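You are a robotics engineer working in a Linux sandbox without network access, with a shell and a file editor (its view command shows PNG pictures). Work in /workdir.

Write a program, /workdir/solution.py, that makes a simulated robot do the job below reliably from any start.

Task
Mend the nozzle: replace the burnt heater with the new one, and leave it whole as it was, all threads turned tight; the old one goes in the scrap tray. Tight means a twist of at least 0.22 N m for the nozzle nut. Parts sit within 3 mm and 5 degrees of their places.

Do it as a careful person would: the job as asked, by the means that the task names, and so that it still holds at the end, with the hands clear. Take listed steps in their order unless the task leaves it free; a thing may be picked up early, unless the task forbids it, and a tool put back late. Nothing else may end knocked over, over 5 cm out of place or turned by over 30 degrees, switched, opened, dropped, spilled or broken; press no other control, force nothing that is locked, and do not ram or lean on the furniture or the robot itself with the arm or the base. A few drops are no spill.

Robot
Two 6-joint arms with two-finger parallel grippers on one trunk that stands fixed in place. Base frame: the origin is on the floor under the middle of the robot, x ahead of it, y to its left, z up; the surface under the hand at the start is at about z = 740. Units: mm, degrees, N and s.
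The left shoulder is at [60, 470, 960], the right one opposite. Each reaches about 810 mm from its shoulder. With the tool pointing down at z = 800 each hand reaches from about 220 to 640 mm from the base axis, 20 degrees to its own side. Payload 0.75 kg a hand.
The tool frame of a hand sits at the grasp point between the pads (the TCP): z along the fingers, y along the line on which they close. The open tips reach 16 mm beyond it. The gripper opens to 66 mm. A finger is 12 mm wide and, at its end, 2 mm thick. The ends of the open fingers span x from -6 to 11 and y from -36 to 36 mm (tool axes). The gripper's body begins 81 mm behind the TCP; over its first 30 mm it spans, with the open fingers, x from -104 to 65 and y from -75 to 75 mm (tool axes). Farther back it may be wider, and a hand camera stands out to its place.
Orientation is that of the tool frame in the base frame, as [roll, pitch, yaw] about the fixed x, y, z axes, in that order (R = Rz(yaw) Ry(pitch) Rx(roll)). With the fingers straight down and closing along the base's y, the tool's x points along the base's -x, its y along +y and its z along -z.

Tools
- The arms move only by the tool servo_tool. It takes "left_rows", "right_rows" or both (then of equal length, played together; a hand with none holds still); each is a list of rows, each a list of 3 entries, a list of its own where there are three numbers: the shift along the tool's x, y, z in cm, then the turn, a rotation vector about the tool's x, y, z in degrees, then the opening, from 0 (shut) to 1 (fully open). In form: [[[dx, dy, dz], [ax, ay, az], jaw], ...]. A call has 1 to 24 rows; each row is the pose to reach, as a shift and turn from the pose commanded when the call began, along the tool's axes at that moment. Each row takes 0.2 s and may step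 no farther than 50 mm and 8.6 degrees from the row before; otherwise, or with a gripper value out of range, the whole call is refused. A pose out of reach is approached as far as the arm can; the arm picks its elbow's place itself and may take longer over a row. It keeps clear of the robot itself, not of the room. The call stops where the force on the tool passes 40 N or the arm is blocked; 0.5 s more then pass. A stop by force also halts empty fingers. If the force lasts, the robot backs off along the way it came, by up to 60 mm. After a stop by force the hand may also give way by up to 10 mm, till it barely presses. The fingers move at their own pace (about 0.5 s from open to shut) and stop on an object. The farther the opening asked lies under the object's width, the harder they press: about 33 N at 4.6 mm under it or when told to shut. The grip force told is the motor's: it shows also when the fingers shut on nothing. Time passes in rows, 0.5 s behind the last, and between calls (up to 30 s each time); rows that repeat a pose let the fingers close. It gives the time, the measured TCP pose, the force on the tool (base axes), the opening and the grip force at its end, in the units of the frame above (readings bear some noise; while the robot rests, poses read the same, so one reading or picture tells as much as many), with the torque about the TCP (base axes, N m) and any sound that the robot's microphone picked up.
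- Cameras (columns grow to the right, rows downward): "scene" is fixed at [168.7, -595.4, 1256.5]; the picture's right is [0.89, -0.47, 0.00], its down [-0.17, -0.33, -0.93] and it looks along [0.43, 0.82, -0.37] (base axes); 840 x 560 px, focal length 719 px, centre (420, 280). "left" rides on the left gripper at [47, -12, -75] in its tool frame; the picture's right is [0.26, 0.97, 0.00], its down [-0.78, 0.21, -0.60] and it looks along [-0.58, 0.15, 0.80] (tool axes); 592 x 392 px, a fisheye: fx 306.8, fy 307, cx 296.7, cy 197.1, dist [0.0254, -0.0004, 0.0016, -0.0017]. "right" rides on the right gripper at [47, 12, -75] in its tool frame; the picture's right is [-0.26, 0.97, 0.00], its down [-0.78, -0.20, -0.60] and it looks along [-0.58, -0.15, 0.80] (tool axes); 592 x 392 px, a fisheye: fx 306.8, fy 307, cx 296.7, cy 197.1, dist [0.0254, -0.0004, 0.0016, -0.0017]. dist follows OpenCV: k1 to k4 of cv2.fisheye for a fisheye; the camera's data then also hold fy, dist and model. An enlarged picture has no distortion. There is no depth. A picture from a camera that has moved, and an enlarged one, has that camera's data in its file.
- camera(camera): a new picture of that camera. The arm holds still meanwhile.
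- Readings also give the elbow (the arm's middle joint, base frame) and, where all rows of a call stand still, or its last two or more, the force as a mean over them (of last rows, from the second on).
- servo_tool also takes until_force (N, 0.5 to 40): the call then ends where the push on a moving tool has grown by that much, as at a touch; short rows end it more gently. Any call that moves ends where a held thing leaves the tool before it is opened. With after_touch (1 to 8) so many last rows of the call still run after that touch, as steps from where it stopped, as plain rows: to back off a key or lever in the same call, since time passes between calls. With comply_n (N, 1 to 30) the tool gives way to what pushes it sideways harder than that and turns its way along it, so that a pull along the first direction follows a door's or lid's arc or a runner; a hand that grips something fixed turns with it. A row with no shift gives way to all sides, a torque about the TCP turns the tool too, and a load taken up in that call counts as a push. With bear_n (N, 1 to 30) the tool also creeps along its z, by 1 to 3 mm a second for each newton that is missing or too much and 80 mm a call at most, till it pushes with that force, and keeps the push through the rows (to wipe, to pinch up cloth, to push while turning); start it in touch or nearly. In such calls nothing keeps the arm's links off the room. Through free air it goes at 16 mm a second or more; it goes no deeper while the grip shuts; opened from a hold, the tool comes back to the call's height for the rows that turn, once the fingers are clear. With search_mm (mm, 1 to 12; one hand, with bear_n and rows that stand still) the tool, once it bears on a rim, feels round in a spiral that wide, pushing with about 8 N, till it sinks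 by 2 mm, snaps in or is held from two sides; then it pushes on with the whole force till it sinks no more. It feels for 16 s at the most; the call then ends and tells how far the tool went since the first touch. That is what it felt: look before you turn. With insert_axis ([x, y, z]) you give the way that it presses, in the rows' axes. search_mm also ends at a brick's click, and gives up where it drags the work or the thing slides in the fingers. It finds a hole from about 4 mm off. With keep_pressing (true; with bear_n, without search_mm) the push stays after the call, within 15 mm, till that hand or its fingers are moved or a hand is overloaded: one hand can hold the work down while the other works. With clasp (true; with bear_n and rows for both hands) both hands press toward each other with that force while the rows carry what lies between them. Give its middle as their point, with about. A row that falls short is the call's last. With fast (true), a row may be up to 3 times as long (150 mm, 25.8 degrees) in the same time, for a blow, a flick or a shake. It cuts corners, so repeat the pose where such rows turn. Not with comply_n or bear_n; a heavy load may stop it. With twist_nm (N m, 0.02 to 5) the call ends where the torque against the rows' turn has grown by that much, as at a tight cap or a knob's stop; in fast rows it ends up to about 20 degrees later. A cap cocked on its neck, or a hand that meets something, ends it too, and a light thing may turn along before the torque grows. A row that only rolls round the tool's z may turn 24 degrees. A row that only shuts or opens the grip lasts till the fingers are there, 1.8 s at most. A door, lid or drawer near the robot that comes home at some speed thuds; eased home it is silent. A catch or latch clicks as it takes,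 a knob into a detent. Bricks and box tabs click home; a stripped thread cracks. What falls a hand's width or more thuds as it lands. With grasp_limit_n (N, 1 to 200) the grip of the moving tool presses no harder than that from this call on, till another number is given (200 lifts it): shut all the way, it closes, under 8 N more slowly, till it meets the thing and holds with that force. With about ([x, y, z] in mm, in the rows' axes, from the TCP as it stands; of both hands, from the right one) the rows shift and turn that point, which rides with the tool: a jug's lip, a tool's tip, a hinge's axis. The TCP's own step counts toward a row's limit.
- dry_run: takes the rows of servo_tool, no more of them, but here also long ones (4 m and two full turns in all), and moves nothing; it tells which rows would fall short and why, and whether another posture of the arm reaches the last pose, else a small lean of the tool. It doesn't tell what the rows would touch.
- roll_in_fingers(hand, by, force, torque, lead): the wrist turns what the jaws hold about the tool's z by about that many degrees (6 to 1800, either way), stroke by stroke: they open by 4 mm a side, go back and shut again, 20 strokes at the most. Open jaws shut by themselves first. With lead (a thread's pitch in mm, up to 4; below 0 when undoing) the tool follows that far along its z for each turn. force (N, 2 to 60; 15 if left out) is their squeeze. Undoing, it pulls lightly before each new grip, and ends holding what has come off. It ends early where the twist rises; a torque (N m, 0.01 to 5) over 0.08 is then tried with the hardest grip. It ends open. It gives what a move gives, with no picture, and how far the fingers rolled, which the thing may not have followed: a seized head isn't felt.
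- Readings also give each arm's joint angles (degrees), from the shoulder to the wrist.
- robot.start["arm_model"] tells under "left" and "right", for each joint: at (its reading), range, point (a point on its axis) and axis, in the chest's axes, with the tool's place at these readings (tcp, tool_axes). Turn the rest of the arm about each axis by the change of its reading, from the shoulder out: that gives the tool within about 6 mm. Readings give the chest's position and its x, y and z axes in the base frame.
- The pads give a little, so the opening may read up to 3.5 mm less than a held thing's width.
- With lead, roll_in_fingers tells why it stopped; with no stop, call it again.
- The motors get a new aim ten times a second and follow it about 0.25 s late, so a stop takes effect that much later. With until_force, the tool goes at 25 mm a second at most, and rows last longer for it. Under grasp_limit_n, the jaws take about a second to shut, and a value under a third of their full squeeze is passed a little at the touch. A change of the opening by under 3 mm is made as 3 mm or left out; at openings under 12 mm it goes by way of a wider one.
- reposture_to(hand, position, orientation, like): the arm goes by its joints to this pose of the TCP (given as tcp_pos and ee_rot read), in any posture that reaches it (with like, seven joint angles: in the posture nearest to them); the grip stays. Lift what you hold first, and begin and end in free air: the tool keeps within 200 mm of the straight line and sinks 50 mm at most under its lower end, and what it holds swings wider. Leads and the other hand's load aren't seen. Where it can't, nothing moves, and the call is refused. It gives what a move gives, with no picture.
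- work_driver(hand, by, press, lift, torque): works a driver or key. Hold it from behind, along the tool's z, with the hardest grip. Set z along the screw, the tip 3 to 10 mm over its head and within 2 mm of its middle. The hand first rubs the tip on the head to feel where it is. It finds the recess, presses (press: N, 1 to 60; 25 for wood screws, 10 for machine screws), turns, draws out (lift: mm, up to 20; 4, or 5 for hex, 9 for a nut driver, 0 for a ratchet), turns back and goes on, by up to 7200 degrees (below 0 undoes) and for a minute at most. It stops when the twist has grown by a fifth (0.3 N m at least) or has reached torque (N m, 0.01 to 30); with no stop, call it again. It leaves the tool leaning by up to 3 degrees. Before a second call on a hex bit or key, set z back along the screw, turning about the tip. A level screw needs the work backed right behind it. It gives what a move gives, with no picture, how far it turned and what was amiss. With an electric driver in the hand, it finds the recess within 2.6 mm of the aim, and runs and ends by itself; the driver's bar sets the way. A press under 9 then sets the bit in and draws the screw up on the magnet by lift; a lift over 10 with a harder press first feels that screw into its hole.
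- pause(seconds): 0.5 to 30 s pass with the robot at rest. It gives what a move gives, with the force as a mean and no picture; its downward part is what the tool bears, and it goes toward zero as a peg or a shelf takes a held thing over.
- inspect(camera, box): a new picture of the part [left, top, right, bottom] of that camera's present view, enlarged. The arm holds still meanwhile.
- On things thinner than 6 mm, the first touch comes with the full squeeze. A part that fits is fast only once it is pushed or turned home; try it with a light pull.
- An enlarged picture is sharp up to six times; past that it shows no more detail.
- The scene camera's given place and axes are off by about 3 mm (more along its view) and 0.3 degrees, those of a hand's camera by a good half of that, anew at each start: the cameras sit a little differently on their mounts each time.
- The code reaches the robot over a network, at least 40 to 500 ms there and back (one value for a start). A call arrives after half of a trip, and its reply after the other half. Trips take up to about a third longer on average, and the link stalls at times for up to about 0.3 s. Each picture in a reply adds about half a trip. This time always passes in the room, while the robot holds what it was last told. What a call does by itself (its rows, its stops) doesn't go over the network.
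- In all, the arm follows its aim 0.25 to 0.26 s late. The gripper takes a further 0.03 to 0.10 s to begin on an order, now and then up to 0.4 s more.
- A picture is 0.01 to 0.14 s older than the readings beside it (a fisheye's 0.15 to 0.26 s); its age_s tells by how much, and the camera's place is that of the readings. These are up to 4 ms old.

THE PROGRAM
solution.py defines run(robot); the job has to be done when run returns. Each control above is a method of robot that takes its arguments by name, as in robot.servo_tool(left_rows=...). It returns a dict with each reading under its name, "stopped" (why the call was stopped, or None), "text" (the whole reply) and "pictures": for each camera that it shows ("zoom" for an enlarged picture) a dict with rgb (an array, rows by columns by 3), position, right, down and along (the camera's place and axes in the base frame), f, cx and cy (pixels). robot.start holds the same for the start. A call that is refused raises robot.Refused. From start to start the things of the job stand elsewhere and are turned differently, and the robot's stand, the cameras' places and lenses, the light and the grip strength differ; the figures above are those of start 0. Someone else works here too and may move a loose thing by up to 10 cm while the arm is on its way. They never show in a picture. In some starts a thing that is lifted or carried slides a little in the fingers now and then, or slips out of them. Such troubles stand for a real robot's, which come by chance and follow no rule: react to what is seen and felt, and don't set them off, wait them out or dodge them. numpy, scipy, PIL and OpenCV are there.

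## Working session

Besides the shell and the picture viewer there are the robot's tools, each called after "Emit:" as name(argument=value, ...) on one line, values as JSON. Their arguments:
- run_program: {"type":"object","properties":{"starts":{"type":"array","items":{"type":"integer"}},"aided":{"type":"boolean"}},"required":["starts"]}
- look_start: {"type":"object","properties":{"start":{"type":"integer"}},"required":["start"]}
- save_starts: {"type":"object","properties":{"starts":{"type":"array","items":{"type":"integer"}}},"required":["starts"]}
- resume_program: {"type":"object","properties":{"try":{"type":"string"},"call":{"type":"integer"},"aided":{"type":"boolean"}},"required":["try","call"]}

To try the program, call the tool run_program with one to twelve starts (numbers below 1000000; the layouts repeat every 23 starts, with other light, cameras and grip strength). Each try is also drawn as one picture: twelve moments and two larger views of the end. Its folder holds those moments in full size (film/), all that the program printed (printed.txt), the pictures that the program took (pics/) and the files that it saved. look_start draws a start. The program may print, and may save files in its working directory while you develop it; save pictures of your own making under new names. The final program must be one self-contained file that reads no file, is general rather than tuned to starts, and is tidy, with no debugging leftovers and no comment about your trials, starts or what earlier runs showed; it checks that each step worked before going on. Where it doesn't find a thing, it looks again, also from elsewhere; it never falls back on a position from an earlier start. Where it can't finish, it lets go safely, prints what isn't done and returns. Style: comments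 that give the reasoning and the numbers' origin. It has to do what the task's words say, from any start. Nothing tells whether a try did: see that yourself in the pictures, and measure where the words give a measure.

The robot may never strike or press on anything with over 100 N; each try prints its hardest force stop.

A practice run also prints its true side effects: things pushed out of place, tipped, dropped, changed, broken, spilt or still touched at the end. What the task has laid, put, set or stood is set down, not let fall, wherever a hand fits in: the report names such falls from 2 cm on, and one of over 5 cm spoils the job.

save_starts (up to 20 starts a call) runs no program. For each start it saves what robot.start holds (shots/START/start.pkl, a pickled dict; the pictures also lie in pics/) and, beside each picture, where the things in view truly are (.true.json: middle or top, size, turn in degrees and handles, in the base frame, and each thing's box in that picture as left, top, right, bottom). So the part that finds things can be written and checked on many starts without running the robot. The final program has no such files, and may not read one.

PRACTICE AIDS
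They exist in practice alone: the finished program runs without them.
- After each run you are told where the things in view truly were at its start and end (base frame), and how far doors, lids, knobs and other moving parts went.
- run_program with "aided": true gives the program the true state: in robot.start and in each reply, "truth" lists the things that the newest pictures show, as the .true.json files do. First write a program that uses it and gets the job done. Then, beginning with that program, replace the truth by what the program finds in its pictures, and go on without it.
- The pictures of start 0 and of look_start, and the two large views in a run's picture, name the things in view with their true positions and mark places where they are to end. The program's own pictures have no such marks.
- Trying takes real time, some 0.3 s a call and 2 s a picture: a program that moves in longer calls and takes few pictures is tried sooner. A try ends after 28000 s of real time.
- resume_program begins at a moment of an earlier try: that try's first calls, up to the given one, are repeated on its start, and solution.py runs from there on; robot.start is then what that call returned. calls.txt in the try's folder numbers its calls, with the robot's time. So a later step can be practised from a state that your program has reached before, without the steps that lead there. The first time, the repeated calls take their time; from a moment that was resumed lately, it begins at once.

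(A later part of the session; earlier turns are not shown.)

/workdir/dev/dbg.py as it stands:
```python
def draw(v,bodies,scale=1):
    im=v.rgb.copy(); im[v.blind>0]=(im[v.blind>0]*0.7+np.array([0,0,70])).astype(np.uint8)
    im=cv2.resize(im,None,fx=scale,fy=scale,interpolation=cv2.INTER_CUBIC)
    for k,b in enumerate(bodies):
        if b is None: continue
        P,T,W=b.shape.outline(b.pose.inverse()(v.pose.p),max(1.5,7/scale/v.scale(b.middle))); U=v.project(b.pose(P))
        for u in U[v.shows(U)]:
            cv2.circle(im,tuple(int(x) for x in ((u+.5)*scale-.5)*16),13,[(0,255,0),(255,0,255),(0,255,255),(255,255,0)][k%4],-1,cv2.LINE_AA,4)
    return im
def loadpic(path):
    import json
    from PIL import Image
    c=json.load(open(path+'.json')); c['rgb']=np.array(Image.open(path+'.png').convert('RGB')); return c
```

```bash
cd /workdir; cat src/d_job.py
```

```text
# ---------------------------------------------------------------- the bench

LIKELY, SURE = 0.3, 0.48  # support for a closer look, and to trust a fit; right fits get 0.55 to 0.85
WHOLE = 0.6  # share of a loose part's outline that has to be in view
RESTING = ((20, 20, 0.3), (0.05, 0.05, 10))  # leeway of a thing that rests on the table
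SEAT = {OLD_HEATER: RING_TOP, NEW_HEATER: RING_TOP, COVER: RING_TOP, NUT: NUT_FREE}
POST_TILT = 15  # lean of the hand at the post: enough for reach, little enough to see the base
DECK = Body(Shape("deck", [Solid((200, 600), 38, 100)]), Pose([DECK_FRONT - 200, 0, TABLE]))
# Its straight edges would pass for a lying part's, so a search masks it: in pieces, since the fisheye bends
# long lines, and but for an outer 12 mm, by which the camera's place may be off.
DECK_MASK = [Solid((200, 62), 38, 100).hull(-12) + DECK.pose.p + y * Y for y in range(-550, 551, 100)]


def standing(shape, point):
    return Body(shape, Pose([point[0], point[1], TABLE]))


def lying(shape, point, direction):
    """A part on its side, its top toward a compass direction."""
    body = standing(shape, point).turned(turn(Z, direction) @ turn(Y, 90))
    return body.shifted((shape.radius - shape.height / 2) * Z)


def postures(shape, point):
    """The outlines that a thing at rest on the table can have."""
    if shape.round:
        return [standing(shape, point)] + [lying(shape, point, a) for a in range(0, 180, 15)]
    return [standing(shape, point).turned(turn(Z, a)) for a in range(0, 180, 15)]


def is_upright(body):
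    return body.pose.axis[2] > 0.95


def is_sure(seen, support):
    """Whether a part's fit can be trusted.  In the deck's shadow its lower edges are lost, which costs about 0.1."""
    return seen is not None and support > SURE - 0.1 * is_by_deck(seen.middle)


def spread(a, b):
    """Distance of two points seen from above."""
    return np.linalg.norm((a - b)[:2])


class Clutter:
    """What stands on the table besides the known things, as far as pictures from above have shown it.

    A thing also hides the table behind it, so only what no picture shows as bare counts.  Its
    height doesn't show; it is taken to be somewhat over that of the tallest part.
    """
    step, shape = 5, Shape("clutter", [Solid(5, 0, 85)])
    places = MIDDLE + grid(700, step)
    side = round(np.sqrt(len(places)))

    def __init__(self):
        self.seen, self.bare = np.zeros((2, self.side, self.side), bool)
        self.gaps = np.full(self.bare.shape, np.inf)

    def enter(self, view):
        # Far places show too inexactly, and those next to the deck lie in its shadow.
        clear = (np.linalg.norm(self.places - view.pose.p, axis=1) < 650) & (DECK.distance(self.places) > 85)
        pixels = view.project(self.places).reshape(self.side, self.side, 2)
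        seen = view.shows(pixels) & clear.reshape(self.side, self.side)
        hits = seen & view.cluttered(pixels, 0.6)  # the edges of shadows are weaker
        # Blurring drops the grain and widens a thing by what two pictures may disagree.
        taken = cv2.GaussianBlur(hits.astype(np.float32), (0, 0), 10 / self.step) > 0.15
        self.seen |= seen
        self.bare |= seen & ~taken
        cells = cv2.distanceTransform((self.bare | ~self.seen).astype(np.uint8), cv2.DIST_L2, 5)
        self.gaps = self.step * np.minimum(cells, self.side)

    def distance(self, points):
        cells = np.clip(np.round((points - self.places[0]) / self.step).astype(int), 0, self.side - 1)
        return np.maximum(self.gaps[cells[:, 0], cells[:, 1]], points[:, 2] - TABLE - self.shape.height)


class Bench:
    """What is known of the things on the table, and the ways to look at them and move among them."""

    def __init__(self, robot):
        self.robot = robot
        self.arms = [Arm(robot, "left"), Arm(robot, "right")]
        self.arm = None  # the one at work; the other rests
        self.scene_lens, self.scene_error = Camera(robot.start["pictures"]["scene"]), Pose(np.zeros(3))
        self.base = None  # pose of the nozzle's plate
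        self.stack = {COVER: RING_TOP, OLD_HEATER: RING_TOP, NUT: NUT_SEAT}
        self.loose, self.clutter = {}, Clutter()
        self.last_place = {}  # where a hand last had or saw a thing
        self.looks = 0  # from above, counted to vary them

    @property
    def nozzle(self):
        hidden = HEATERS if COVER in self.stack else ()
        return Body(nozzle_shape({s: z for s, z in self.stack.items() if s not in hidden}), self.base)

    def on_post(self, shape, height):
        return Body(shape, Pose(self.base(height * Z)))

    def is_on_post(self, body):
        return spread(body.pose.p, self.base.p) < 15  # the neck keeps any other part 25 mm off

    def bodies(self, but=()):
        known = [DECK, *self.loose.values()] + ([self.nozzle] if self.base else [])
        return [body for body in known if body.shape not in but]

    def obstacles(self, but=()):
        return [self.clutter, *self.bodies(but)]

    def nearest_arm(self, point):
        return min(self.arms, key=lambda arm: spread(arm.shoulder, point))

    # Moving

    def clearance(self, tool):
        """How near the hand at this pose, with its load, comes to the table and the known things."""
        hulls = [HAND_HULL, *finger_hulls(FULL_OPENING)] + ([self.arm.held.points()] if self.arm.held else [])
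        points = tool(np.concatenate(hulls))
        return min([points[:, 2].min() - TABLE] + [body.distance(points).min() for body in self.obstacles()])

    def travel(self, goal):
        """Go up, across by the joints and down, as high as the things on the way ask for.

        Longer ways are high enough for a load to clear unknown things as tall as the parts.
        Known ones are passed at 22 mm, since the shoulder's friction alone is worth 20 mm at the hand.
        """
        if not self.arm.in_step:
            self.arm.get_in_step()
        arm, start = self.arm, self.arm.pose
        if row_count(start, goal, 30) < 3:
            return arm.move(goal)
        lowest = TABLE + (140 if spread(start.p, goal.p) > 150 else 0)
        for height in np.clip(max(start.p[2], goal.p[2]), lowest, TABLE + 250) + np.arange(0, 260, 20):
            up, over = (pose.shifted(max(0, height - pose.p[2]) * Z) for pose in (start, goal))
            first, last = arm.aim(up), arm.aim(over)
            count = max(row_count(up, over, 30), int(np.abs(last - first).max() / 4))
            across = [first + share * (last - first) for share in eased(count)]
            if all(self.clearance(arm.as_true(arm.pose_at(joints))) > 22 for joints in across):
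                return arm.follow(arm.line(start, up, 30) + across + arm.line(over, goal, 30))
        raise Trouble("there is no free way for the hand")

    def rest(self):
        """Draw the hand back and up, clear of the work, the other arm and the scene camera's view."""
        heading = -62 * np.sign(self.arm.shoulder[1])
        self.travel(Pose(self.arm.shoulder + turn(Z, heading) @ [300, 0, 120], hand_turn(heading, 0)))

    def use(self, arm):
        if arm is not self.arm:
            self.rest()
            self.arm, arm.in_step = arm, False  # a stop of one arm resets the command of both
        if self.base and not arm.calibrated:
            self.view_nozzle()

    def stand_off(self, point, short, height, tilt, roll=0.0):
        """Bring the hand to a look-out short of a point.

        At such heights it reaches from 260 to 500 mm from its shoulder; the farther it must stay, the more it leans.
        """
        heading, away = self.arm.heading(point), spread(point, self.arm.shoulder)
        radius = np.clip(away - short, 260, 500)
        tilt = np.clip(tilt + np.degrees(np.arctan2(away - short - radius, height + 150)), -10, 25)
        place = self.arm.shoulder + turn(Z, heading) @ X * radius
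        self.travel(Pose([*place[:2], TABLE + height], hand_turn(heading, tilt) @ turn(Z, roll)))

    # Looking

    def scene(self, points=None, margin=0.0):
        """A picture by the scene camera, enlarged to these points if any."""
        if points is None:
            picture = self.robot.camera(camera="scene")["pictures"]["scene"]
        else:
            box = self.scene_lens.moved(self.scene_error).box(points, margin)
            picture = self.robot.inspect(camera="scene", box=box)["pictures"]["zoom"]
        return View(picture).moved(self.scene_error)

    def look_down(self, place, aside):
        """Bring a hand's camera over a place, each time to another side of it.

        So what misled or hid behind a finger once doesn't again.  Steps by the golden angle never repeat.
        """
        self.looks += 1
        if spread(place, self.arm.shoulder) > 680 or is_by_deck(place):
            self.use(self.nearest_arm(place))
        aim = place + aside * turn(Z, 137 * self.looks) @ X
        if not is_by_deck(place):
            return self.stand_off(aim, 60, 300, -10)
        aim[0] = DECK_FRONT + 80  # the camera looks ahead, so the wrist rolls till it faces the deck
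        self.stand_off(aim, 0, 240, 0, np.clip(self.arm.heading(aim) % 360 - 180, -150, 150))

    def outlooks(self, around=None):
        """Bring one camera after another to bear on the table; yields the way to take its pictures."""
        near = [] if around is None else [around] * 3
        others = [np.array([x, y, TABLE]) for x in (370, 630, DECK_FRONT) for y in (120, -120, 400, -400)]
        for place in near + [None] + sorted(others, key=lambda other: spread(other, near[0] if near else MIDDLE)):
            with another_try():
                if place is None:
                    self.rest()
                else:
                    self.look_down(place, 70)
                yield self.scene if place is None else self.arm.view

    def sight(self, look, body, slack, leeway, variants=()):
        """Fit a body that is within `slack` mm of its supposed place, in an enlarged picture."""
        view = look(body.points(), slack + 6)
        away = np.linalg.norm(body.middle - view.pose.p)
        nearer = [other for other in self.loose.values()
                  if other.shape not in (body.shape, TRAY) and np.linalg.norm(other.middle - view.pose.p) < away]
        if self.arm.held:
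            nearer.append(self.arm.load())
        view = view.masked([hull for other in nearer for hull in other.hulls(1.5)])
        spacing = np.clip(slack / 6, 1.5, 4)
        guesses = [body] + sweep(view, [body, *variants], slack, spacing, 3 + len(variants) // 4)
        return view, *best_fit(view, guesses, spacing, leeway, WHOLE if body.shape.round else 0.3)

    def examine(self, look, body, slack):
        """Fit a loose thing.

        A cover or nut is taken to be the other way round where that is better by 0.12, more than the ratings scatter.
        """
        turned = [body.turned(turn(Z, a)) for a in (-8, 8)]
        if body.shape is TRAY:  # held to the table: its inner edges would pass for the outer ones from farther off
            down = (TABLE - body.pose.p[2]) * Z
            return self.sight(look, body.shifted(down), 25, RESTING, [other.shifted(down) for other in turned])[1:]
        leeway, variants = ((20, 20, 3), (2, 2, 10)), [body.shifted(z * Z) for z in (-8, 8)]
        view, seen, support = self.sight(look, body, slack, leeway, variants + ([] if is_upright(body) else turned))
        if seen and body.shape is NEW_HEATER and not is_upright(seen) and view.edges_on(seen) < 0.3:
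            return None, 0.0  # a block of wood has a like colour and outline, but the windings cover half with edges
        if seen and body.shape in (COVER, NUT):
            other, rating = best_fit(view, [seen.flipped()], 1.5, leeway, WHOLE)
            if other and rating + rate_ends(view, other) > support + rate_ends(view, seen) + 0.12:
                seen, support = other, rating
        return seen, support

    def find_nozzle(self):
        """The round stem is found first, whatever the plate's turn; then the plate."""
        whole = nozzle_shape({COVER: RING_TOP, NUT: NUT_SEAT}, coloured=True)
        for look in self.outlooks():
            view = look()
            stems = sweep(view, [standing(Shape("stem", whole.solids[2:]), MIDDLE)], 450, 5)
            guesses = [best for stem in stems for best in shortlist(
                view, [Body(whole, stem.pose).turned(turn(Z, a)) for a in range(-90, 90, 10)], grid(8, 4), 4, 1)]
            seen, support = best_fit(view, guesses, 3, RESTING if look == self.scene else (20, 6))
            if support > SURE:
                return Pose([*seen.pose.p[:2], TABLE], turn(Z, bearing(seen.pose.R @ X)))
        raise Trouble("the nozzle was not found")

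    def holds_up(self, seen, support):
        """Whether a fit is good and could be true.

        A part can't be inside another thing, doesn't show under the deck, and lies on the table or the
        nozzle's plate, give or take 14 mm.
        """
        if not seen or not seen.shape.round:
            return support > LIKELY
        return (is_sure(seen, support) and -14 < seen.points()[:, 2].min() - TABLE < 24 and seen.middle[0] > DECK_FRONT
                and all(other.distance(seen.middle[None])[0] > 10 for other in self.bodies([seen.shape, TRAY])))

    def search(self, look, shape):
        """Fits of a loose thing, the best first; each patch of its size and colour is enlarged.

        A lying part shows little more than two straight edges, as print does too, so it needs table round it.
        """
        known = DECK_MASK + [hull for body in self.bodies([shape, TRAY, DECK.shape])  # a part may rest on the plate
                             for hull in body.hulls(1.5)[body.shape.name == "nozzle":]]
        view, finds = look().masked(known), []
        for place in view.patches(shape):
            if not view.masked([hull for seen, _ in finds for hull in seen.hulls(4)]).shows(view.project(place)):
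                continue
            first, *others = postures(shape, place)
            slack = max(0.1 * np.linalg.norm(place - view.pose.p), 0.6 * shape.radius)
            _, rough, support = self.sight(lambda *box: look(*box).masked(known), first, slack, RESTING, others)
            if support > LIKELY and (is_upright(rough) or is_by_deck(rough.middle) or view.table_round(rough) > 0.45):
                seen, support = self.examine(look, rough, 8)
                if self.holds_up(seen, support):
                    finds.append((seen, support))
        return [seen for seen, _ in sorted(finds, key=lambda find: -find[1])]

    def find(self, look, shape):
        """Enter a loose thing if a camera shows it; a part has to bear a second look from above."""
        for seen in self.search(look, shape):
            if shape is not TRAY:
                self.look_down(seen.middle, 25)
                seen, support = self.examine(self.arm.view, seen, 30)
                if not self.holds_up(seen, support):
                    continue
            self.loose[shape] = seen
            return True
        return False

    def find_on_post(self, shape, low, high):
        """Enter a part in the stack if it shows on the post with its foot between these heights."""
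        part = self.on_post(shape, low)
        view = self.arm.view(np.r_[part.points(), self.on_post(shape, high).points()], 6)
        raised = [part.shifted(z * Z) for z in np.arange(0, high - low + 1, 1.5)]
        guesses = shortlist(view, raised, grid(1.5, 1.5), 1.5, 4)
        seen, support = best_fit(view, guesses, 1.5, ((0.3, 0.3, 10), 0.3))
        self.stack.pop(shape, None)
        self.last_place[shape] = part.middle
        if support > SURE - 0.06:  # the post fills the opening, so fewer edges match
            self.stack[shape] = seen.pose.p[2] - TABLE
        note("on post", shape.name, self.stack.get(shape))
        return shape in self.stack

    def find_upright(self, shape):
        """Enter a part in the stack if it has slid down the post, however far."""
        self.view_nozzle()
        return self.find_on_post(shape, SEAT[shape] - 6, COLLAR_TOP + 2)

    def find_askew(self, shape):
        """Enter a part among the loose ones if it has fallen on the tip and hangs there like a hat on a peg."""
        self.use(self.nearest_arm(self.base.p))
        self.view_nozzle()
        hung = [Body(shape, Pose(self.base((COLLAR_TOP + z) * Z), turn(Z, way) @ turn(Y, lean)))
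                for z in (-4, 3, 10) for lean in range(15, 76, 15) for way in range(0, 360, 30)]
        view = self.arm.view(np.concatenate([body.points() for body in hung]), 6)
        seen, support = best_fit(view, shortlist(view, hung, grid(8, 2), 2, 8), 2, (8, 15), WHOLE)
        note("askew", shape.name, support)
        if support > SURE and self.is_on_post(seen):
            self.loose[shape] = seen
        return shape in self.loose

    def locate(self, shape):
        """Where a thing is; a missing one is searched for, in the likeliest places first."""
        if shape not in self.stack and shape not in self.loose:
            last = self.last_place.get(shape)
            at_nozzle = last is not None and spread(last, self.base.p) < 60
            if not (at_nozzle and self.find_upright(shape)
                    or any(self.find(look, shape) for look in self.outlooks(last))
                    or at_nozzle and self.find_askew(shape)):
                raise Missing(f"the {shape.name} was not found")
        return self.on_post(shape, self.stack[shape]) if shape in self.stack else self.loose[shape]

    def view_nozzle(self):
        """Calibrate from a look-out; from the sides if the nozzle doesn't show well from straight before it."""
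        for aside, height in ((0, 215), (110, 250), (-110, 250)):
            with another_try():
                self.stand_off(self.base.p + aside * crosswise(self.arm.heading(self.base.p)), 75, height, POST_TILT)
                return self.calibrate()
        raise Trouble("the nozzle does not show well from any side")

    def calibrate(self, close=False):
        """Look at the nozzle and put any difference down to the arm's readings.

        close: the hand has moved little since the last look, so only its position is corrected.
        """
        arm, nozzle = self.arm, self.nozzle
        # Ever wider searches; the last covers a camera that is 6 degrees off at half a metre.
        tries = [(4, (3, 0.05))] * close + [(6, (5, 0.5)), (16, (20, 2))] * arm.calibrated + [(55, (20, 8))]
        variants = [nozzle.shifted(z * Z).turned(turn(Z, a)) for z in (-14, 0, 14) for a in (-4, 0, 4)]
        for slack, leeway in tries:
            _, seen, support = self.sight(arm.view, nozzle, slack, leeway, variants if slack > 20 else [])
            if support > LIKELY and slack > 20:  # a first rough fit is followed by a sharper picture
                _, seen, support = self.sight(arm.view, seen, 6, leeway)
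            if support > SURE - 0.06 * (slack > 20):  # from afar the bare post is faint against the table
                return arm.correct(nozzle.pose @ seen.pose.inverse())
        raise Trouble("the hand's camera does not show the nozzle as it should be")

    def fit_load(self, view, bodies, swings=range(-12, 13, 3), spacing=1.25):
        """Fit the held part, trying these poses swung between the pads and slid along them by up to 15 mm."""
        tool = self.arm.pose
        swung = [Body(body.shape, body.pose.turned(turn(tool.R @ Y, a), tool.p)) for body in bodies for a in swings]
        slides = grid(15, spacing, tool.R @ X, tool.axis)
        # The camera's mount is up to 2 mm off, so even a centred part can show to one side.
        guesses = [guess for y in (-1.6, 0, 1.6)
                   for guess in shortlist(view, swung, slides + y * tool.R @ Y, spacing, 2)]
        return best_fit(view, bodies[:1] + guesses, 1.2, (5, 5), WHOLE - 0.05)  # the fingers hide a little more

    def measure_load(self):
        """See how the part sits in the fingers.

        If it isn't near where it was, every way in which the pads can still hold it is tried in the whole picture.
        """
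        arm, load = self.arm, self.arm.load()
        if not arm.holds():
            raise Trouble(f"the fingers are {arm.opening:.0f} mm apart and don't hold the {load.shape.name}")
        seen, support = self.fit_load(arm.view(load.points(), 11), [load])
        if support < SURE:
            centred = load.shifted(arm.pose.p - load.middle)
            slid = [centred.shifted(share * load.shape.height * load.pose.axis) for share in np.linspace(-0.6, 0.6, 5)]
            rough = self.fit_load(arm.view(), slid, range(-60, 61, 5), 2.5)[0] or load
            seen, support = self.fit_load(arm.view(rough.points(), 11), [rough])
        if support < SURE:
            raise Trouble(f"the {load.shape.name} does not show in the fingers as it should")
        arm.held = Body(load.shape, arm.pose.inverse() @ seen.pose)

    def chart(self, place):
        """Look at the table round a place and enter the clutter; returns the picture."""
        self.stand_off(place, 60, 300, -10)
        view = self.arm.view().masked(self.arm.load().hulls(3) if self.arm.held else [])
        self.clutter.enter(view.masked([hull for body in self.bodies([DECK.shape]) for hull in body.hulls(20)]))
        return view

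    def chart_table(self, last_arm):
        for arm in sorted(self.arms, key=lambda arm: arm is last_arm):
            self.use(arm)
            for share in (0.8, 0.4):
                self.chart(np.array([400, share * arm.shoulder[1], TABLE]))

    def spots(self, shape, middle):
        """Bare places on the table round a point, the handiest first.

        A place needs 70 mm to the known things, for the open hand, and 42 mm of plain table in a
        picture, for the unknown ones.  The fingers hide some places, so it may take several looks;
        a held part hides the middle of the picture, so those go to the sides.
        """
        def cost(place):  # near its shoulder an arm works with a stretched wrist and lands less surely
            return spread(place, middle) + 2 * max(0, 400 - spread(place, self.nearest_arm(place).shoulder))

        places = middle + grid(200, 25)
        room = np.min([body.distance(places + 5 * Z) for body in self.bodies([shape])], axis=0)
        unseen, bare = sorted(places[room > 70], key=cost), []
        for aside in np.array([0, 140, -140, 0]) * bool(self.arm.held):
            if unseen and len(bare) < 15:
                view = self.chart(unseen[0] + aside * crosswise(self.arm.heading(unseen[0])))
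                bare += [place for place in unseen if view.is_bare(place, 42)]
                unseen = [place for place in unseen[1:] if not view.shows(view.project(place + grid(30, 30))).all()]
        return sorted({tuple(place): place for place in bare or unseen}.values(), key=cost)
```

```bash
cd /workdir; cat dev/e21.py; echo ------; cat dev/e20.py; echo -----; cat dev/build.sh; ls; ls tries 2>/dev/null | tail -20
```

```text
# resume 039_start174 at call 223: the left hand holds the new heater
class _Resumed:
    def __init__(s, robot):
        s._r = robot
        pics = {c: robot.camera(camera=c)['pictures'][c] for c in ('scene', 'left', 'right')}
        model = {'left': {'point': [0, [60, 470, 0]]}, 'right': {'point': [0, [60, -470, 0]]}}
        s.start = {'chest position': [0, 0, 960], 'arm_model': model, **robot.start, **robot.pause(seconds=0.5), 'pictures': pics}
    def __getattr__(s, k): return getattr(s._r, k)
def survey(self):
    self.base = Pose([491.13, 96.7, TABLE], turn(Z, -0.4))
    self.stack = {}
    self.loose = {NUT: standing(NUT, [350.5, 180.2]), COVER: standing(COVER, [329, 93.7]),
                  TRAY: standing(TRAY, [562, -147]), OLD_HEATER: standing(OLD_HEATER, [521.6, -109.7]).shifted(4 * Z)}
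    arm = self.arm = self.arms[0]
    arm.error = Pose([0.6, -0.65, -2.08], Rotation.from_rotvec([3.03, 1.26, -3.16], degrees=True).as_matrix())
    arm.calibrated, arm.jaw = True, 0.0
    arm.held = Body(NEW_HEATER, arm.pose.inverse() @ Pose([638.35, 88.36, TABLE + 15.55]))
Job.survey = survey
_steps = Job.steps
Job.steps = lambda self: _steps(self)[:1] + _steps(self)[5:]
def run(robot):
    _run(_Spy(_Resumed(robot))); log('END')
------


# the new heater is left by the deck, in several postures, and fetched again
def _run(robot):
    job = Job(robot); job.survey()
    rng = np.random.default_rng(int(np.asarray(robot.start['pictures']['scene']['rgb']).astype(np.int64).sum()))
    shape = NEW_HEATER
    for k in range(3):
        try:
            body = job.locate(shape)
            carry = job.next_carry(body, job.parking(shape))
            job.use(carry.arm); job.take(carry.body, carry.grip, carry.line); arm = job.arm
        except Trouble as t:
            note('SETUP failed', t); job.recover(); continue
        y = np.sign(arm.shoulder[1]) * rng.uniform(-60, 340); x = rng.uniform(200, 245)
        lean, a = (0, 0) if rng.random() < 0.25 else (38, rng.uniform(0, 360))
        for x in np.arange(x, 330, 5):
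            place = standing(shape, [x, y]).turned(turn(turn(Z, a) @ Y, lean)).shifted((8 if lean else 5) * Z)
            tools = [tool_for(place, arm.held, line) for line in (-Y, Y)]
            tools = [t for t in tools if arm.reaches(t, 3) and arm.reaches(t.shifted(90 * Z + 30 * X), 0)]
            if tools:
                with another_try():
                    job.travel(tools[0].shifted(90 * Z + 30 * X))
                    if arm.is_allowed(tools[0].shifted(-3 * X)): break
        with another_try():
            arm.move(tools[0].shifted(10 * Z), tools[0], pace=10)
        note('INJECT drop', shape.name, arm.load().middle, arm.load().pose.axis)
        job.last_place[shape] = arm.load().middle; arm.held = None
        arm.set_jaw(2 * shape.radius + 12)
        with another_try(): arm.move(backed(arm.pose))
        try:
            job.bring(shape, job.parking, lambda body: is_upright(body) and body.middle[0] > 290)
            print('round', k, 'OK'); note('ROUND OK')
        except Trouble as t:
            print('round', k, 'FAILED', t); note('ROUND FAILED', t); break
    job.recover(); job.rest()
-----
#!/bin/bash
cd /workdir
if [ "$1" = final ]; then cat src/[a-z]_*.py | sed '/^\s*note(/d' > solution.py
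else { cat src/[a-z]_*.py; echo; echo; sed '/^def loadpic/,$d' dev/dbg.py; cat dev/hooks.py; } > solution.py; fi
python3 -m py_compile solution.py && wc -l solution.py
__pycache__
dev
pics
runs
shots
solution.py
src
start0
```

```bash
cd /workdir; ls runs | tail -20; d=$(ls -d runs/051_start320); ls $d; cat $d/printed.txt; sed -n 112,160p $d/calls.txt | cut -c1-200; grep -n "DECK_FRONT\|def is_by_deck" -A0 src/*.py; grep -n "def is_by_deck" -A4 src/*.py; cat dev/hooks.py
```

```text
050_start167
050_start246
050_start291
050_start293
050_start294
050_start296
051_start310
051_start311
051_start312
051_start313
051_start314
051_start315
051_start316
051_start317
051_start318
051_start319
051_start320
051_start321
052_start320
053_start320
calls.txt
film
film.png
pics
printed.txt
solution.py
Trying again, since the left arm did not get there (stopped in row 12 (left hand): the held thing left the tool; the commanded pose is now the measured one).
Trying again, since the left arm did not get there (left hand out of reach, approached as far as the arm can: row 4 (row 4: the arm would meet the robot's body; short by 9.0 mm and 0.0 degrees)).
Trying again, since the left arm did not get there (left hand out of reach, approached as far as the arm can: row 1 (row 1: the arm would meet the robot's body; short by 7.0 mm and 1.0 degrees)).
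Trying again, since the left arm did not get there (left hand out of reach, approached as far as the arm can: row 1 (row 1: the arm would meet the robot's body; short by 7.0 mm and 1.0 degrees)).
Trying again, since the left arm did not get there (left hand out of reach, approached as far as the arm can: row 1 (row 1: the arm would meet the robot's body; short by 7.0 mm and 1.0 degrees)).
Trying again, since the left arm did not get there (left hand out of reach, approached as far as the arm can: row 1 (row 1: the arm would meet the robot's body; short by 7.0 mm and 1.0 degrees)).
Trying again, since the left arm did not get there (left hand out of reach, approached as far as the arm can: row 1 (row 1: the arm would meet the robot's body; short by 7.0 mm and 1.0 degrees)).
Trying again, since the left arm did not get there (left hand out of reach, approached as far as the arm can: row 1 (row 1: the arm would meet the robot's body; short by 6.0 mm and 1.0 degrees)).
Trying again, since the left arm did not get there (left hand out of reach, approached as far as the arm can: row 1 (row 1: the arm would meet the robot's body; short by 6.0 mm and 1.0 degrees)).
Trying again, since the left arm did not get there (left hand out of reach, approached as far as the arm can: row 1 (row 1: the arm would meet the robot's body; short by 7.0 mm and 1.0 degrees)).
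Trying again, since the left arm did not get there (left hand out of reach, approached as far as the arm can: row 1 (row 1: the arm would meet the robot's body; short by 7.0 mm and 1.0 degrees)).
Trying again, since the left arm did not get there (left hand out of reach, approached as far as the arm can: row 1 (row 1: the arm would meet the robot's body; short by 7.0 mm and 1.0 degrees)).
Trying again, since the left arm did not get there (left hand out of reach, approached as far as the arm can: row 1 (row 1: the arm would meet the robot's body; short by 7.0 mm and 1.0 degrees)).
Trying again, since the left arm did not get there (left hand out of reach, approached as far as the arm can: row 1 (row 1: the arm would meet the robot's body; short by 7.0 mm and 1.0 degrees)).
Trying again, since the left arm did not get there (left hand out of reach, approached as far as the arm can: row 1 (row 1: the arm would meet the robot's body; short by 6.0 mm and 1.0 degrees)).
Trying again, since the left arm did not get there (left hand out of reach, approached as far as the arm can: row 1 (row 1: the arm would meet the robot's body; short by 7.0 mm and 1.0 degrees)).
Trying again, since the left arm did not get there (left hand out of reach, approached as far as the arm can: row 1 (row 1: the arm would meet the robot's body; short by 7.0 mm and 1.0 degrees)).
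Trying again, since the left arm did not get there (left hand out of reach, approached as far as the arm can: row 1 (row 1: the arm would meet the robot's body; short by 7.0 mm and 1.0 degrees)).
Trying again, since the left arm did not get there (left hand out of reach, approached as far as the arm can: row 1 (row 1: the arm would meet the robot's body; short by 6.0 mm and 1.0 degrees)).
Trying again, since the left arm did not get there (left hand out of reach, approached as far as the arm can: row 1 (row 1: the arm would meet the robot's body; short by 7.0 mm and 1.0 degrees)).
Stopped, since the nozzle nut could not be brought to its place. Not done: take the nut off; take the cover off; put the burnt heater in the tray; fit the new heater; fit the cover; put the nut on; tighten the nut; have the tip in its seat.
Trying again, since the left arm did not get there (left hand out of reach, approached as far as the arm can: row 1 (row 1: the arm would meet the robot's body; short by 7.0 mm and 1.0 degrees)).
Trying again, since the left arm did not get there (left hand out of reach, approached as far as the arm can: row 1 (row 1: the arm would meet the robot's body; short by 7.0 mm and 1.0 degrees)).
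Trying again, since the left arm did not get there (left hand out of reach, approached as far as the arm can: row 1 (row 1: the arm would meet the robot's body; short by 7.0 mm and 1.0 degrees)).
Trying again, since the left arm did not get there (left hand out of reach, approached as far as the arm can: row 1 (row 1: the arm would meet the robot's body; short by 6.0 mm and 1.0 degrees)).
112 266.4 s servo_tool
113 266.7 s inspect
114 274.6 s servo_tool
115 280.2 s servo_tool
116 281.2 s servo_tool
117 281.6 s camera
118 285.0 s servo_tool
119 286.1 s reposture_to
120 290.3 s servo_tool
121 290.6 s inspect
122 293.7 s inspect
123 302.0 s servo_tool
124 302.3 s camera
125 305.9 s servo_tool
126 306.3 s camera
127 309.9 s servo_tool
128 310.9 s reposture_to
129 315.5 s servo_tool
130 315.9 s camera
131 319.5 s servo_tool
132 319.8 s camera
133 322.2 s servo_tool
134 322.6 s camera
135 326.2 s servo_tool
136 326.5 s camera
137 332.9 s servo_tool
138 338.6 s servo_tool
139 340.5 s servo_tool
140 340.8 s inspect
141 344.6 s servo_tool
142 344.9 s inspect
143 351.9 s servo_tool
144 353.3 s servo_tool
145 355.1 s servo_tool
146 356.7 s servo_tool
147 357.8 s servo_tool
148 358.8 s servo_tool
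149 359.8 s servo_tool
150 360.8 s servo_tool
151 361.8 s servo_tool
152 362.9 s servo_tool
153 363.9 s servo_tool
154 364.9 s servo_tool
155 365.9 s servo_tool
156 366.9 s servo_tool
157 367.9 s servo_tool
158 369.0 s servo_tool
159 370.0 s servo_tool
160 371.0 s servo_tool
src/a_geometry.py:27:DECK_FRONT = 180.0  # the robot stands on a deck that juts out over the table as far as this
--
src/a_geometry.py:81:def is_by_deck(points):
--
src/a_geometry.py:83:    return points[..., 0] < DECK_FRONT + 80
--
src/b_vision.py:166:        reachable = (places[:, 0] > DECK_FRONT - 10) & (places[:, 0] < 760)  # the arms get no farther
--
src/d_job.py:10:DECK = Body(Shape("deck", [Solid((200, 600), 38, 100)]), Pose([DECK_FRONT - 200, 0, TABLE]))
--
src/d_job.py:188:        aim[0] = DECK_FRONT + 80  # the camera looks ahead, so the wrist rolls till it faces the deck
--
src/d_job.py:194:        others = [np.array([x, y, TABLE]) for x in (370, 630, DECK_FRONT) for y in (120, -120, 400, -400)]
--
src/d_job.py:256:        return (is_sure(seen, support) and -14 < seen.points()[:, 2].min() - TABLE < 24 and seen.middle[0] > DECK_FRONT
--
src/e_steps.py:203:        self.travel(over.shifted(max(15, DECK_FRONT + 40 - over.p[0]) * X))
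src/a_geometry.py:81:def is_by_deck(points):
src/a_geometry.py-82-    """Within 80 mm of the deck the table lies in its shadow, and the open hand has no room to turn."""
src/a_geometry.py-83-    return points[..., 0] < DECK_FRONT + 80
src/a_geometry.py-84-
src/a_geometry.py-85-


# ---- development hooks
import sys, pickle, hashlib
from PIL import Image
np.set_printoptions(precision=2, suppress=True, linewidth=200)
_LOG = open('log.txt', 'w'); _S = dict(n=0, t=0.0, calls=0)
def _fmt(a): return ' '.join(f'{x:.2f}' if isinstance(x, (float, np.floating)) else str(x) for x in a)
def log(*a): _LOG.write(f"[{_S['t']:.0f}s #{_S['calls']}] " + _fmt(a) + '\n'); _LOG.flush()
def note(*a): log('NOTE', *a)
def angle_between(a, b): return np.degrees(np.arccos(np.clip(a @ b, -1, 1)))
_best_fit = best_fit
def best_fit(view, guesses, slack, leeway, needed=0.3):
    body, support = _best_fit(view, guesses, slack, leeway, needed)
    _S['n'] += 1; who = sys._getframe(1).f_code.co_name + '<' + sys._getframe(2).f_code.co_name
    im = draw(view, [body]); cv2.putText(im, f"{_S['n']} {who} {support:.2f}", (4, 18), 0, .6, (255, 255, 0), 2)
    Image.fromarray(im).save(f"f{_S['n']:03d}.jpg", quality=88)
    if body is not None: log(f"fit f{_S['n']:03d}", who, body.shape.name, float(support), body.pose.p, 'axis', np.degrees(body.pose.axis[:2]), 'share', float(visible_outline(view, body)[3].sum()))
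    if body is not None: pickle.dump(dict(md5=hashlib.md5(view.rgb.tobytes()).hexdigest(), pose=(view.pose.p, view.pose.R), blind=cv2.imencode('.png', view.blind)[1], shape=body.shape.name, solids=[vars(x) for x in body.shape.solids], guesses=[(g.pose.p, g.pose.R) for g in guesses], slack=slack, leeway=leeway, needed=needed, who=who, result=(body.pose.p, body.pose.R, support)), open(f"f{_S['n']:03d}.pkl", 'wb'))
    else: log(f"fit f{_S['n']:03d}", who, None)
    return body, support
_correct = Arm.correct
def correct(self, motion):
    a = self.pose; _correct(self, motion); w = turn(Z, -self.heading(a.p))
    log('  corrected by', w @ (self.pose.p - a.p), w @ rotvec(motion.R), 'error', self.error.p, rotvec(self.error.R))
Arm.correct = correct
_follow = Arm.follow; _DATA = open('lag.txt', 'w')
def follow(self, aims):
    at = self.joints(self.reading); way = np.zeros(6)
    for aim in aims:
        mv = np.abs(aim - at) > STILL; way = np.where(mv, np.sign(aim - at), way); at = np.where(mv, aim, at)
    _follow(self, aims); g = self.pose_at(aims[-1]); w = turn(Z, -self.heading(g.p)); q = self.joints(self.reading)
    who = sys._getframe(2).f_code.co_name + '<' + sys._getframe(3).f_code.co_name
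    log('  follow', who, len(aims), 'at', self.pose.p, 'miss', w @ (g.p - self.reading.p), 'way', way.astype(int), 'lag', self.joints(self.command) - q)
    print(who, self.side, self.held.shape.name.replace(' ', '_') if self.held else '-', len(aims), *np.round(np.r_[q, way, self.joints(self.command) - q, w @ (g.p - self.reading.p)], 3), file=_DATA, flush=True)
Arm.follow = follow
_ml = Bench.measure_load
def measure_load(self):
    arm = self.arm; a = arm.held; _ml(self); h = arm.held
    log('  held', h.pose(GRIP_HEIGHT[h.shape] * Z), 'axis', np.degrees(np.arcsin(h.pose.axis[:2])), 'was', a.pose(GRIP_HEIGHT[h.shape] * Z), np.degrees(np.arcsin(a.pose.axis[:2])), 'opening', arm.opening)
Bench.measure_load = measure_load
class _Spy:
    def __init__(s, robot): s._r = robot
    def __getattr__(s, k):
        f = getattr(s._r, k)
        if k in ('start', 'Refused'): return f
        def g(**kw):
            r = f(**kw); _S['calls'] += 1; _S['t'] = r.get('clock', _S['t'])
            if r.get('stopped'): log('STOPPED', r['stopped'], [l for l in r['text'].split('\n') if 'force' in l or 'opening' in l or 'sound' in l or 'heard' in l])
            elif any(w in r.get('text', '') for w in ('sound', 'heard', 'thud', 'click', 'crack', 'short')): log('TEXT', [l for l in r['text'].split('\n') if any(w in l for w in ('sound', 'heard', 'thud', 'click', 'crack', 'short'))])
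            return r
        return g
_run = run
def run(robot):
    _run(_Spy(robot)); log('END')
_enter = Clutter.enter
def enter(self, view):
    _enter(self, view); _S['c'] = _S.get('c', 0) + 1
    pickle.dump(dict(rgb=cv2.imencode('.png', view.rgb)[1], blind=cv2.imencode('.png', view.blind)[1], pose=(view.pose.p, view.pose.R), size=view.size, focal=view.focal, centre=view.centre, fisheye=view.fisheye, first=self.__dict__.setdefault('n', _S['c'])), open(f"c{_S['c']:03d}.pkl", 'wb'))
    log('chart', _S['c'], 'cells', int((self.gaps == 0).sum()))
Clutter.enter = enter
```

```bash
cd /workdir; grep -l "would meet" runs/*/printed.txt | head -40; grep -h "would meet" runs/*/printed.txt | sed 's/.*the arm would meet/the arm would meet/; s/; short by.*//' | sort | uniq -c; for f in $(grep -l "would meet" runs/*/printed.txt | head -30); do echo $f $(grep -c "would meet" $f); done
```

```text
runs/017_start7/printed.txt
runs/025_start170/printed.txt
runs/031_start249/printed.txt
runs/035_start274/printed.txt
runs/036_start280/printed.txt
runs/051_start320/printed.txt
runs/052_start320/printed.txt
runs/053_start320/printed.txt
     59 the arm would meet the robot's body
runs/017_start7/printed.txt 4
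runs/025_start170/printed.txt 2
runs/031_start249/printed.txt 6
runs/035_start274/printed.txt 1
runs/036_start280/printed.txt 19
runs/051_start320/printed.txt 23
runs/052_start320/printed.txt 2
runs/053_start320/printed.txt 2
```

```bash
cd /workdir; for r in 017_start7 025_start170 031_start249 035_start274 036_start280; do echo == $r; grep -B3 "would meet" runs/$r/log.txt | cut -c1-230 | head -14; done; cat runs/053_start320/printed.txt | cut -c1-260; tail -40 runs/053_start320/solution.py
```

```text
== 017_start7
[6s #1]   follow rest<_run 22 at [ 201.1  206.2 1081.8] miss [ 0.88 -0.65 -1.8 ] way [ 1 -1  1  0 -1  1] lag [-0.05 -0.43  0.07  0.11  0.16  0.01]
[11s #2]   follow rest<_run 22 at [ 200.1 -204.9 1080.3] miss [ 0.2  -0.84 -0.3 ] way [ 1 -1  1  1 -1 -1] lag [-0.22 -0.88  0.29  0.4  -0.12 -0.65]
[16s #3]   follow _run<run 19 at [ 399.5 -199.2  999.6] miss [-0.11 -0.94  0.4 ] way [-1  1 -1  1 -1  1] lag [-0.23  0.33 -0.18  0.08 -0.47  0.23]
[16s #8] TEXT ["right hand would fall short: row 9 (row 9: the arm would meet the robot's body; short by 27.0 mm and 0.0 degrees; no clear posture reaches the last pose from here; it does with the tool turned by [-13.0, -1.0, -7.0
[16s #15] TEXT ["right hand would fall short: row 9 (row 9: the arm would meet the robot's body; short by 8.0 mm and 0.0 degrees; no clear posture reaches the last pose from here; it does with the tool turned by [12.0, 5.0, 7.0] d
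[16s #19] TEXT ["right hand would fall short: row 9 (row 9: the arm would meet the robot's body; short by 22.0 mm and 0.0 degrees; no clear posture reaches the last pose from here; it does with the tool turned by [-15.0, 24.0, -10
[16s #20] TEXT ["right hand would fall short: row 9 (row 9: the arm would meet the robot's body; short by 14.0 mm and 0.0 degrees; no clear posture reaches the last pose from here; it does with the tool turned by [-11.0, 10.0, 0.0
[16s #21] TEXT ["right hand would fall short: row 9 (row 9: the arm would meet the robot's body; short by 56.0 mm and 0.0 degrees; no clear posture reaches the last pose from here)"]
[16s #23] TEXT ["right hand would fall short: row 9 (row 9: the arm would meet the robot's body; short by 31.0 mm and 0.0 degrees; no clear posture reaches the last pose from here; it does with the tool turned by [6.0, 14.0, -1.0]
[16s #25] TEXT ["right hand would fall short: row 9 (row 9: the arm would meet the robot's body; short by 37.0 mm and 0.0 degrees; no clear posture reaches the last pose from here; it does with the tool turned by [-13.0, 27.0, 3.0
[16s #34] TEXT ["right hand would fall short: row 9 (row 9: the arm would meet the robot's body; short by 37.0 mm and 0.0 degrees; no clear posture reaches the last pose from here; it does with the tool turned by [-6.0, 14.0, 2.0]
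[16s #36] TEXT ["right hand would fall short: row 9 (row 9: the arm would meet the robot's body; short by 34.0 mm and 0.0 degrees; no clear posture reaches the last pose from here; it does with the tool turned by [-18.0, 22.0, -9.
[16s #39] TEXT ['right hand would fall short: row 8, 9 (row 8: joint 6 at its end (1 is at the shoulder); short by 6.0 mm and 28.0 degrees; no clear posture reaches the last pose from here)']
[16s #41] TEXT ["right hand would fall short: row 9 (row 9: the arm would meet the robot's body; short by 86.0 mm and 0.0 degrees; no clear posture reaches the last pose from here)"]
== 025_start170
[700s #333]   follow take<take 3 at [213.09 122.6  832.4 ] miss [-0.38 -0.75 -1.16] way [-1  1  1 -1 -1  1] lag [-0.06 -0.01  0.12 -0.42 -0.21  0.41]
[700s #334] fit f098 sight<examine cover tube 0.70 [197.96 120.1  738.21] axis [0.59 0.05] share 1.00
[700s #334] fit f099 examine<confirm cover tube 0.42 [198.64 120.16 805.53] axis [-0.54 -0.03] share 1.00
[706s #335] TEXT ["left hand out of reach, approached as far as the arm can: row 9 (row 9: the arm would meet the robot's body; short by 6.0 mm and 0.0 degrees)"]
[706s #335] NOTE TROUBLE the left arm did not get there (left hand out of reach, approached as far as the arm can: row 9 (row 9: the arm would meet the robot's body; short by 6.0 mm and 0.0 degrees))
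--
[742s #347]   follow take<take 3 at [215.29 115.1  832.6 ] miss [-0.55 -1.3  -0.94] way [-1  1  1 -1 -1  1] lag [-0.14 -0.05  0.05 -0.36 -0.06  0.06]
[742s #348] fit f102 sight<examine cover tube 0.74 [200.43 119.07 738.87] axis [0.4  0.03] share 1.00
[742s #348] fit f103 examine<confirm cover tube 0.46 [200.85 119.1  806.11] axis [-0.32 -0.03] share 1.00
[748s #349] TEXT ["left hand out of reach, approached as far as the arm can: row 7 (row 7: the arm would meet the robot's body; short by 4.0 mm and 0.0 degrees)"]
[748s #349] NOTE TROUBLE the left arm did not get there (left hand out of reach, approached as far as the arm can: row 7 (row 7: the arm would meet the robot's body; short by 4.0 mm and 0.0 degrees))
== 031_start249
[260s #4]   follow _run<run 37 at [329.1 269.7 959.9] miss [0.54 0.78 0.1 ] way [ 1  1  1  0 -1  1] lag [ 0.32  0.04 -0.13 -0.15 -0.04  0.3 ]
[279s #10]   follow _run<run 74 at [329.7 199.4 900.1] miss [-0.21  0.64 -0.1 ] way [-1  1  1 -1 -1 -1] lag [ 0.02 -0.18  0.11 -0.08 -0.18  0.24]
[298s #16]   follow _run<run 73 at [331.1 331.  860.2] miss [-0.52 -1.39 -0.2 ] way [ 1  1  1 -1 -1  1] lag [-0.02 -0.06  0.11 -0.27 -0.09  0.17]
[298s #19] TEXT ["left hand would fall short: row 3, 4, 5, 6, 7 (row 3: the arm would meet the robot's body; short by 5.0 mm and 0.0 degrees; no clear posture reaches the last pose from here)"]
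[298s #20] TEXT ["left hand would fall short: row 3, 4, 5, 6, 7 (row 3: the arm would meet the robot's body; short by 28.0 mm and 0.0 degrees; no clear posture reaches the last pose from here)"]
[298s #21] TEXT ["left hand would fall short: row 5, 6, 7 (row 5: the arm would meet the robot's body; short by 20.0 mm and 0.0 degrees; no clear posture reaches the last pose from here)"]
[298s #22] TEXT ["left hand would fall short: row 4, 5, 6, 7 (row 4: the arm would meet the robot's body; short by 8.0 mm and 0.0 degrees; no clear posture reaches the last pose from here)"]
[298s #23] TEXT ["left hand would fall short: row 5, 6, 7 (row 5: the arm would meet the robot's body; short by 12.0 mm and 0.0 degrees; no clear posture reaches the last pose from here)"]
[298s #24] TEXT ["left hand would fall short: row 5, 6, 7 (row 5: the arm would meet the robot's body; short by 18.0 mm and 0.0 degrees; no clear posture reaches the last pose from here)"]
== 035_start274
[343s #42] fit f036 examine<confirm nozzle nut 0.56 [201.3  139.39 751.26] axis [ 10.41 -56.31] share 1.00
[343s #42] NOTE roll out [203.55 126.89 752.51] [-0.16  0.99  0.02] [194.83 125.44 783.51]
[353s #44]   follow settle<roll_out 13 at [194.52 125.92 794.19] miss [ 0.56  0.11 -0.68] way [-1  1  1 -1 -1  1] lag [ 0.03  0.01 -0.07 -0.31 -0.17  0.47]
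[355s #45] TEXT ["left hand out of reach, approached as far as the arm can: row 5 (row 5: the arm would meet the robot's body; short by 7.0 mm and 0.0 degrees)"]
[358s #46]   follow roll_out<bring 7 at [213.28 129.8  852.69] miss [ 4.26 -1.05  6.74] way [ 1 -1 -1  1  1 -1] lag [-0.09 -3.09 -1.23  0.12  0.22 -0.18]
[360s #47] NOTE TROUBLE the left arm did not get there (left hand out of reach, approached as far as the arm can: row 5 (row 5: the arm would meet the robot's body; short by 7.0 mm and 0.0 degrees))
== 036_start280
[682s #61] fit f051 examine<confirm cover tube 0.56 [188.46  10.76 752.53] axis [ 26.53 -50.79] share 1.00
[682s #61] NOTE roll out [204.14 -19.26 752.48] [-0.46  0.89 -0.01] [196.76 -23.1  786.48]
[691s #63]   follow settle<roll_out 14 at [197.82 -23.79 797.83] miss [ 0.35  1.23 -1.35] way [ 1  1  1  1 -1 -1] lag [ 0.31 -0.14 -0.1   0.03 -0.21 -0.21]
[693s #64] TEXT ["right hand out of reach, approached as far as the arm can: row 5 (row 5: the arm would meet the robot's body; short by 4.0 mm and 0.0 degrees)"]
[695s #65]   follow roll_out<bring 7 at [213.84 -25.94 847.83] miss [ 3.14 -1.95 14.14] way [-1 -1 -1 -1  1  1] lag [-0.25 -3.94 -1.34 -0.18  0.93  0.22]
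[698s #66] NOTE TROUBLE the right arm did not get there (right hand out of reach, approached as far as the arm can: row 5 (row 5: the arm would meet the robot's body; short by 4.0 mm and 0.0 degrees))
--
[769s #90] fit f071 examine<confirm cover tube 0.57 [188.46  11.03 752.77] axis [ 26.53 -50.78] share 1.00
[769s #90] NOTE roll out [204.18 -19.02 752.49] [-0.46  0.89 -0.01] [196.76 -22.88 786.49]
[778s #92]   follow settle<roll_out 15 at [197.04 -23.19 796.53] miss [ 0.22  0.36 -0.04] way [ 1  1  1  1 -1 -1] lag [ 0.21 -0.25 -0.17 -0.01  0.04  0.06]
[779s #93] TEXT ["right hand out of reach, approached as far as the arm can: row 5 (row 5: the arm would meet the robot's body; short by 5.0 mm and 0.0 degrees)"]
[782s #94]   follow roll_out<bring 7 at [213.94 -24.74 848.63] miss [ 2.29 -1.43 12.9 ] way [-1 -1 -1 -1  1  1] lag [-0.25 -3.85 -1.21 -0.05  0.93  0.43]
[784s #95] NOTE TROUBLE the right arm did not get there (right hand out of reach, approached as far as the arm can: row 5 (row 5: the arm would meet the robot's body; short by 5.0 mm and 0.0 degrees))
--
[186.9, 111.0, 753.6] [-0.7  -0.08 -0.71] [ 0.15 -0.99 -0.03] 32.5
[0, 0, 0] []
[0, 0, 20] ["left hand would fall short: row 1 (row 1: the arm would meet the robot's body; short by 13.0 mm and 0.0 degrees; no clear posture reaches the last pos"]
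[5, 0, 0] []
[10, 0, 0] []
[20, 0, 0] []
[10, 0, 40] ["left hand would fall short: row 1 (row 1: the arm would meet the robot's body; short by 20.0 mm and 0.0 degrees; another posture of the arm reaches th"]
[20, 0, 40] []
[30, 0, 40] []
[30, 0, 0] [210.9, 111.2, 753.5] None []
[0, 0, 0] [211.1, 111.1, 753.5] None []
[0, 0, 45] [211.5, 115.4, 784.8] None []
import numpy as np
from scipy.spatial.transform import Rotation
def run(robot):
    r = robot.start
    R = Rotation.from_euler("xyz", r["left_ee_rot"], degrees=True).as_matrix()
    print(r["left_tcp_pos"], R[:, 2].round(2), R[:, 1].round(2), r["left_opening"])
    def rows(*shifts): return [[(R.T @ np.array(s) / 10).tolist(), [0, 0, 0], 0] for s in shifts]
    for s in ([0, 0, 0], [0, 0, 20], [5, 0, 0], [10, 0, 0], [20, 0, 0], [10, 0, 40], [20, 0, 40], [30, 0, 40]):
        t = robot.dry_run(left_rows=rows(s))["text"]
        print(s, [l[:150] for l in t.splitlines() if "short" in l])
    for s in ([30, 0, 0], [0, 0, 0], [0, 0, 45]):
        r = robot.servo_tool(left_rows=rows(s, s))
        print(s, r["left_tcp_pos"], r["stopped"], [l[:150] for l in r["text"].splitlines() if "short" in l])
```

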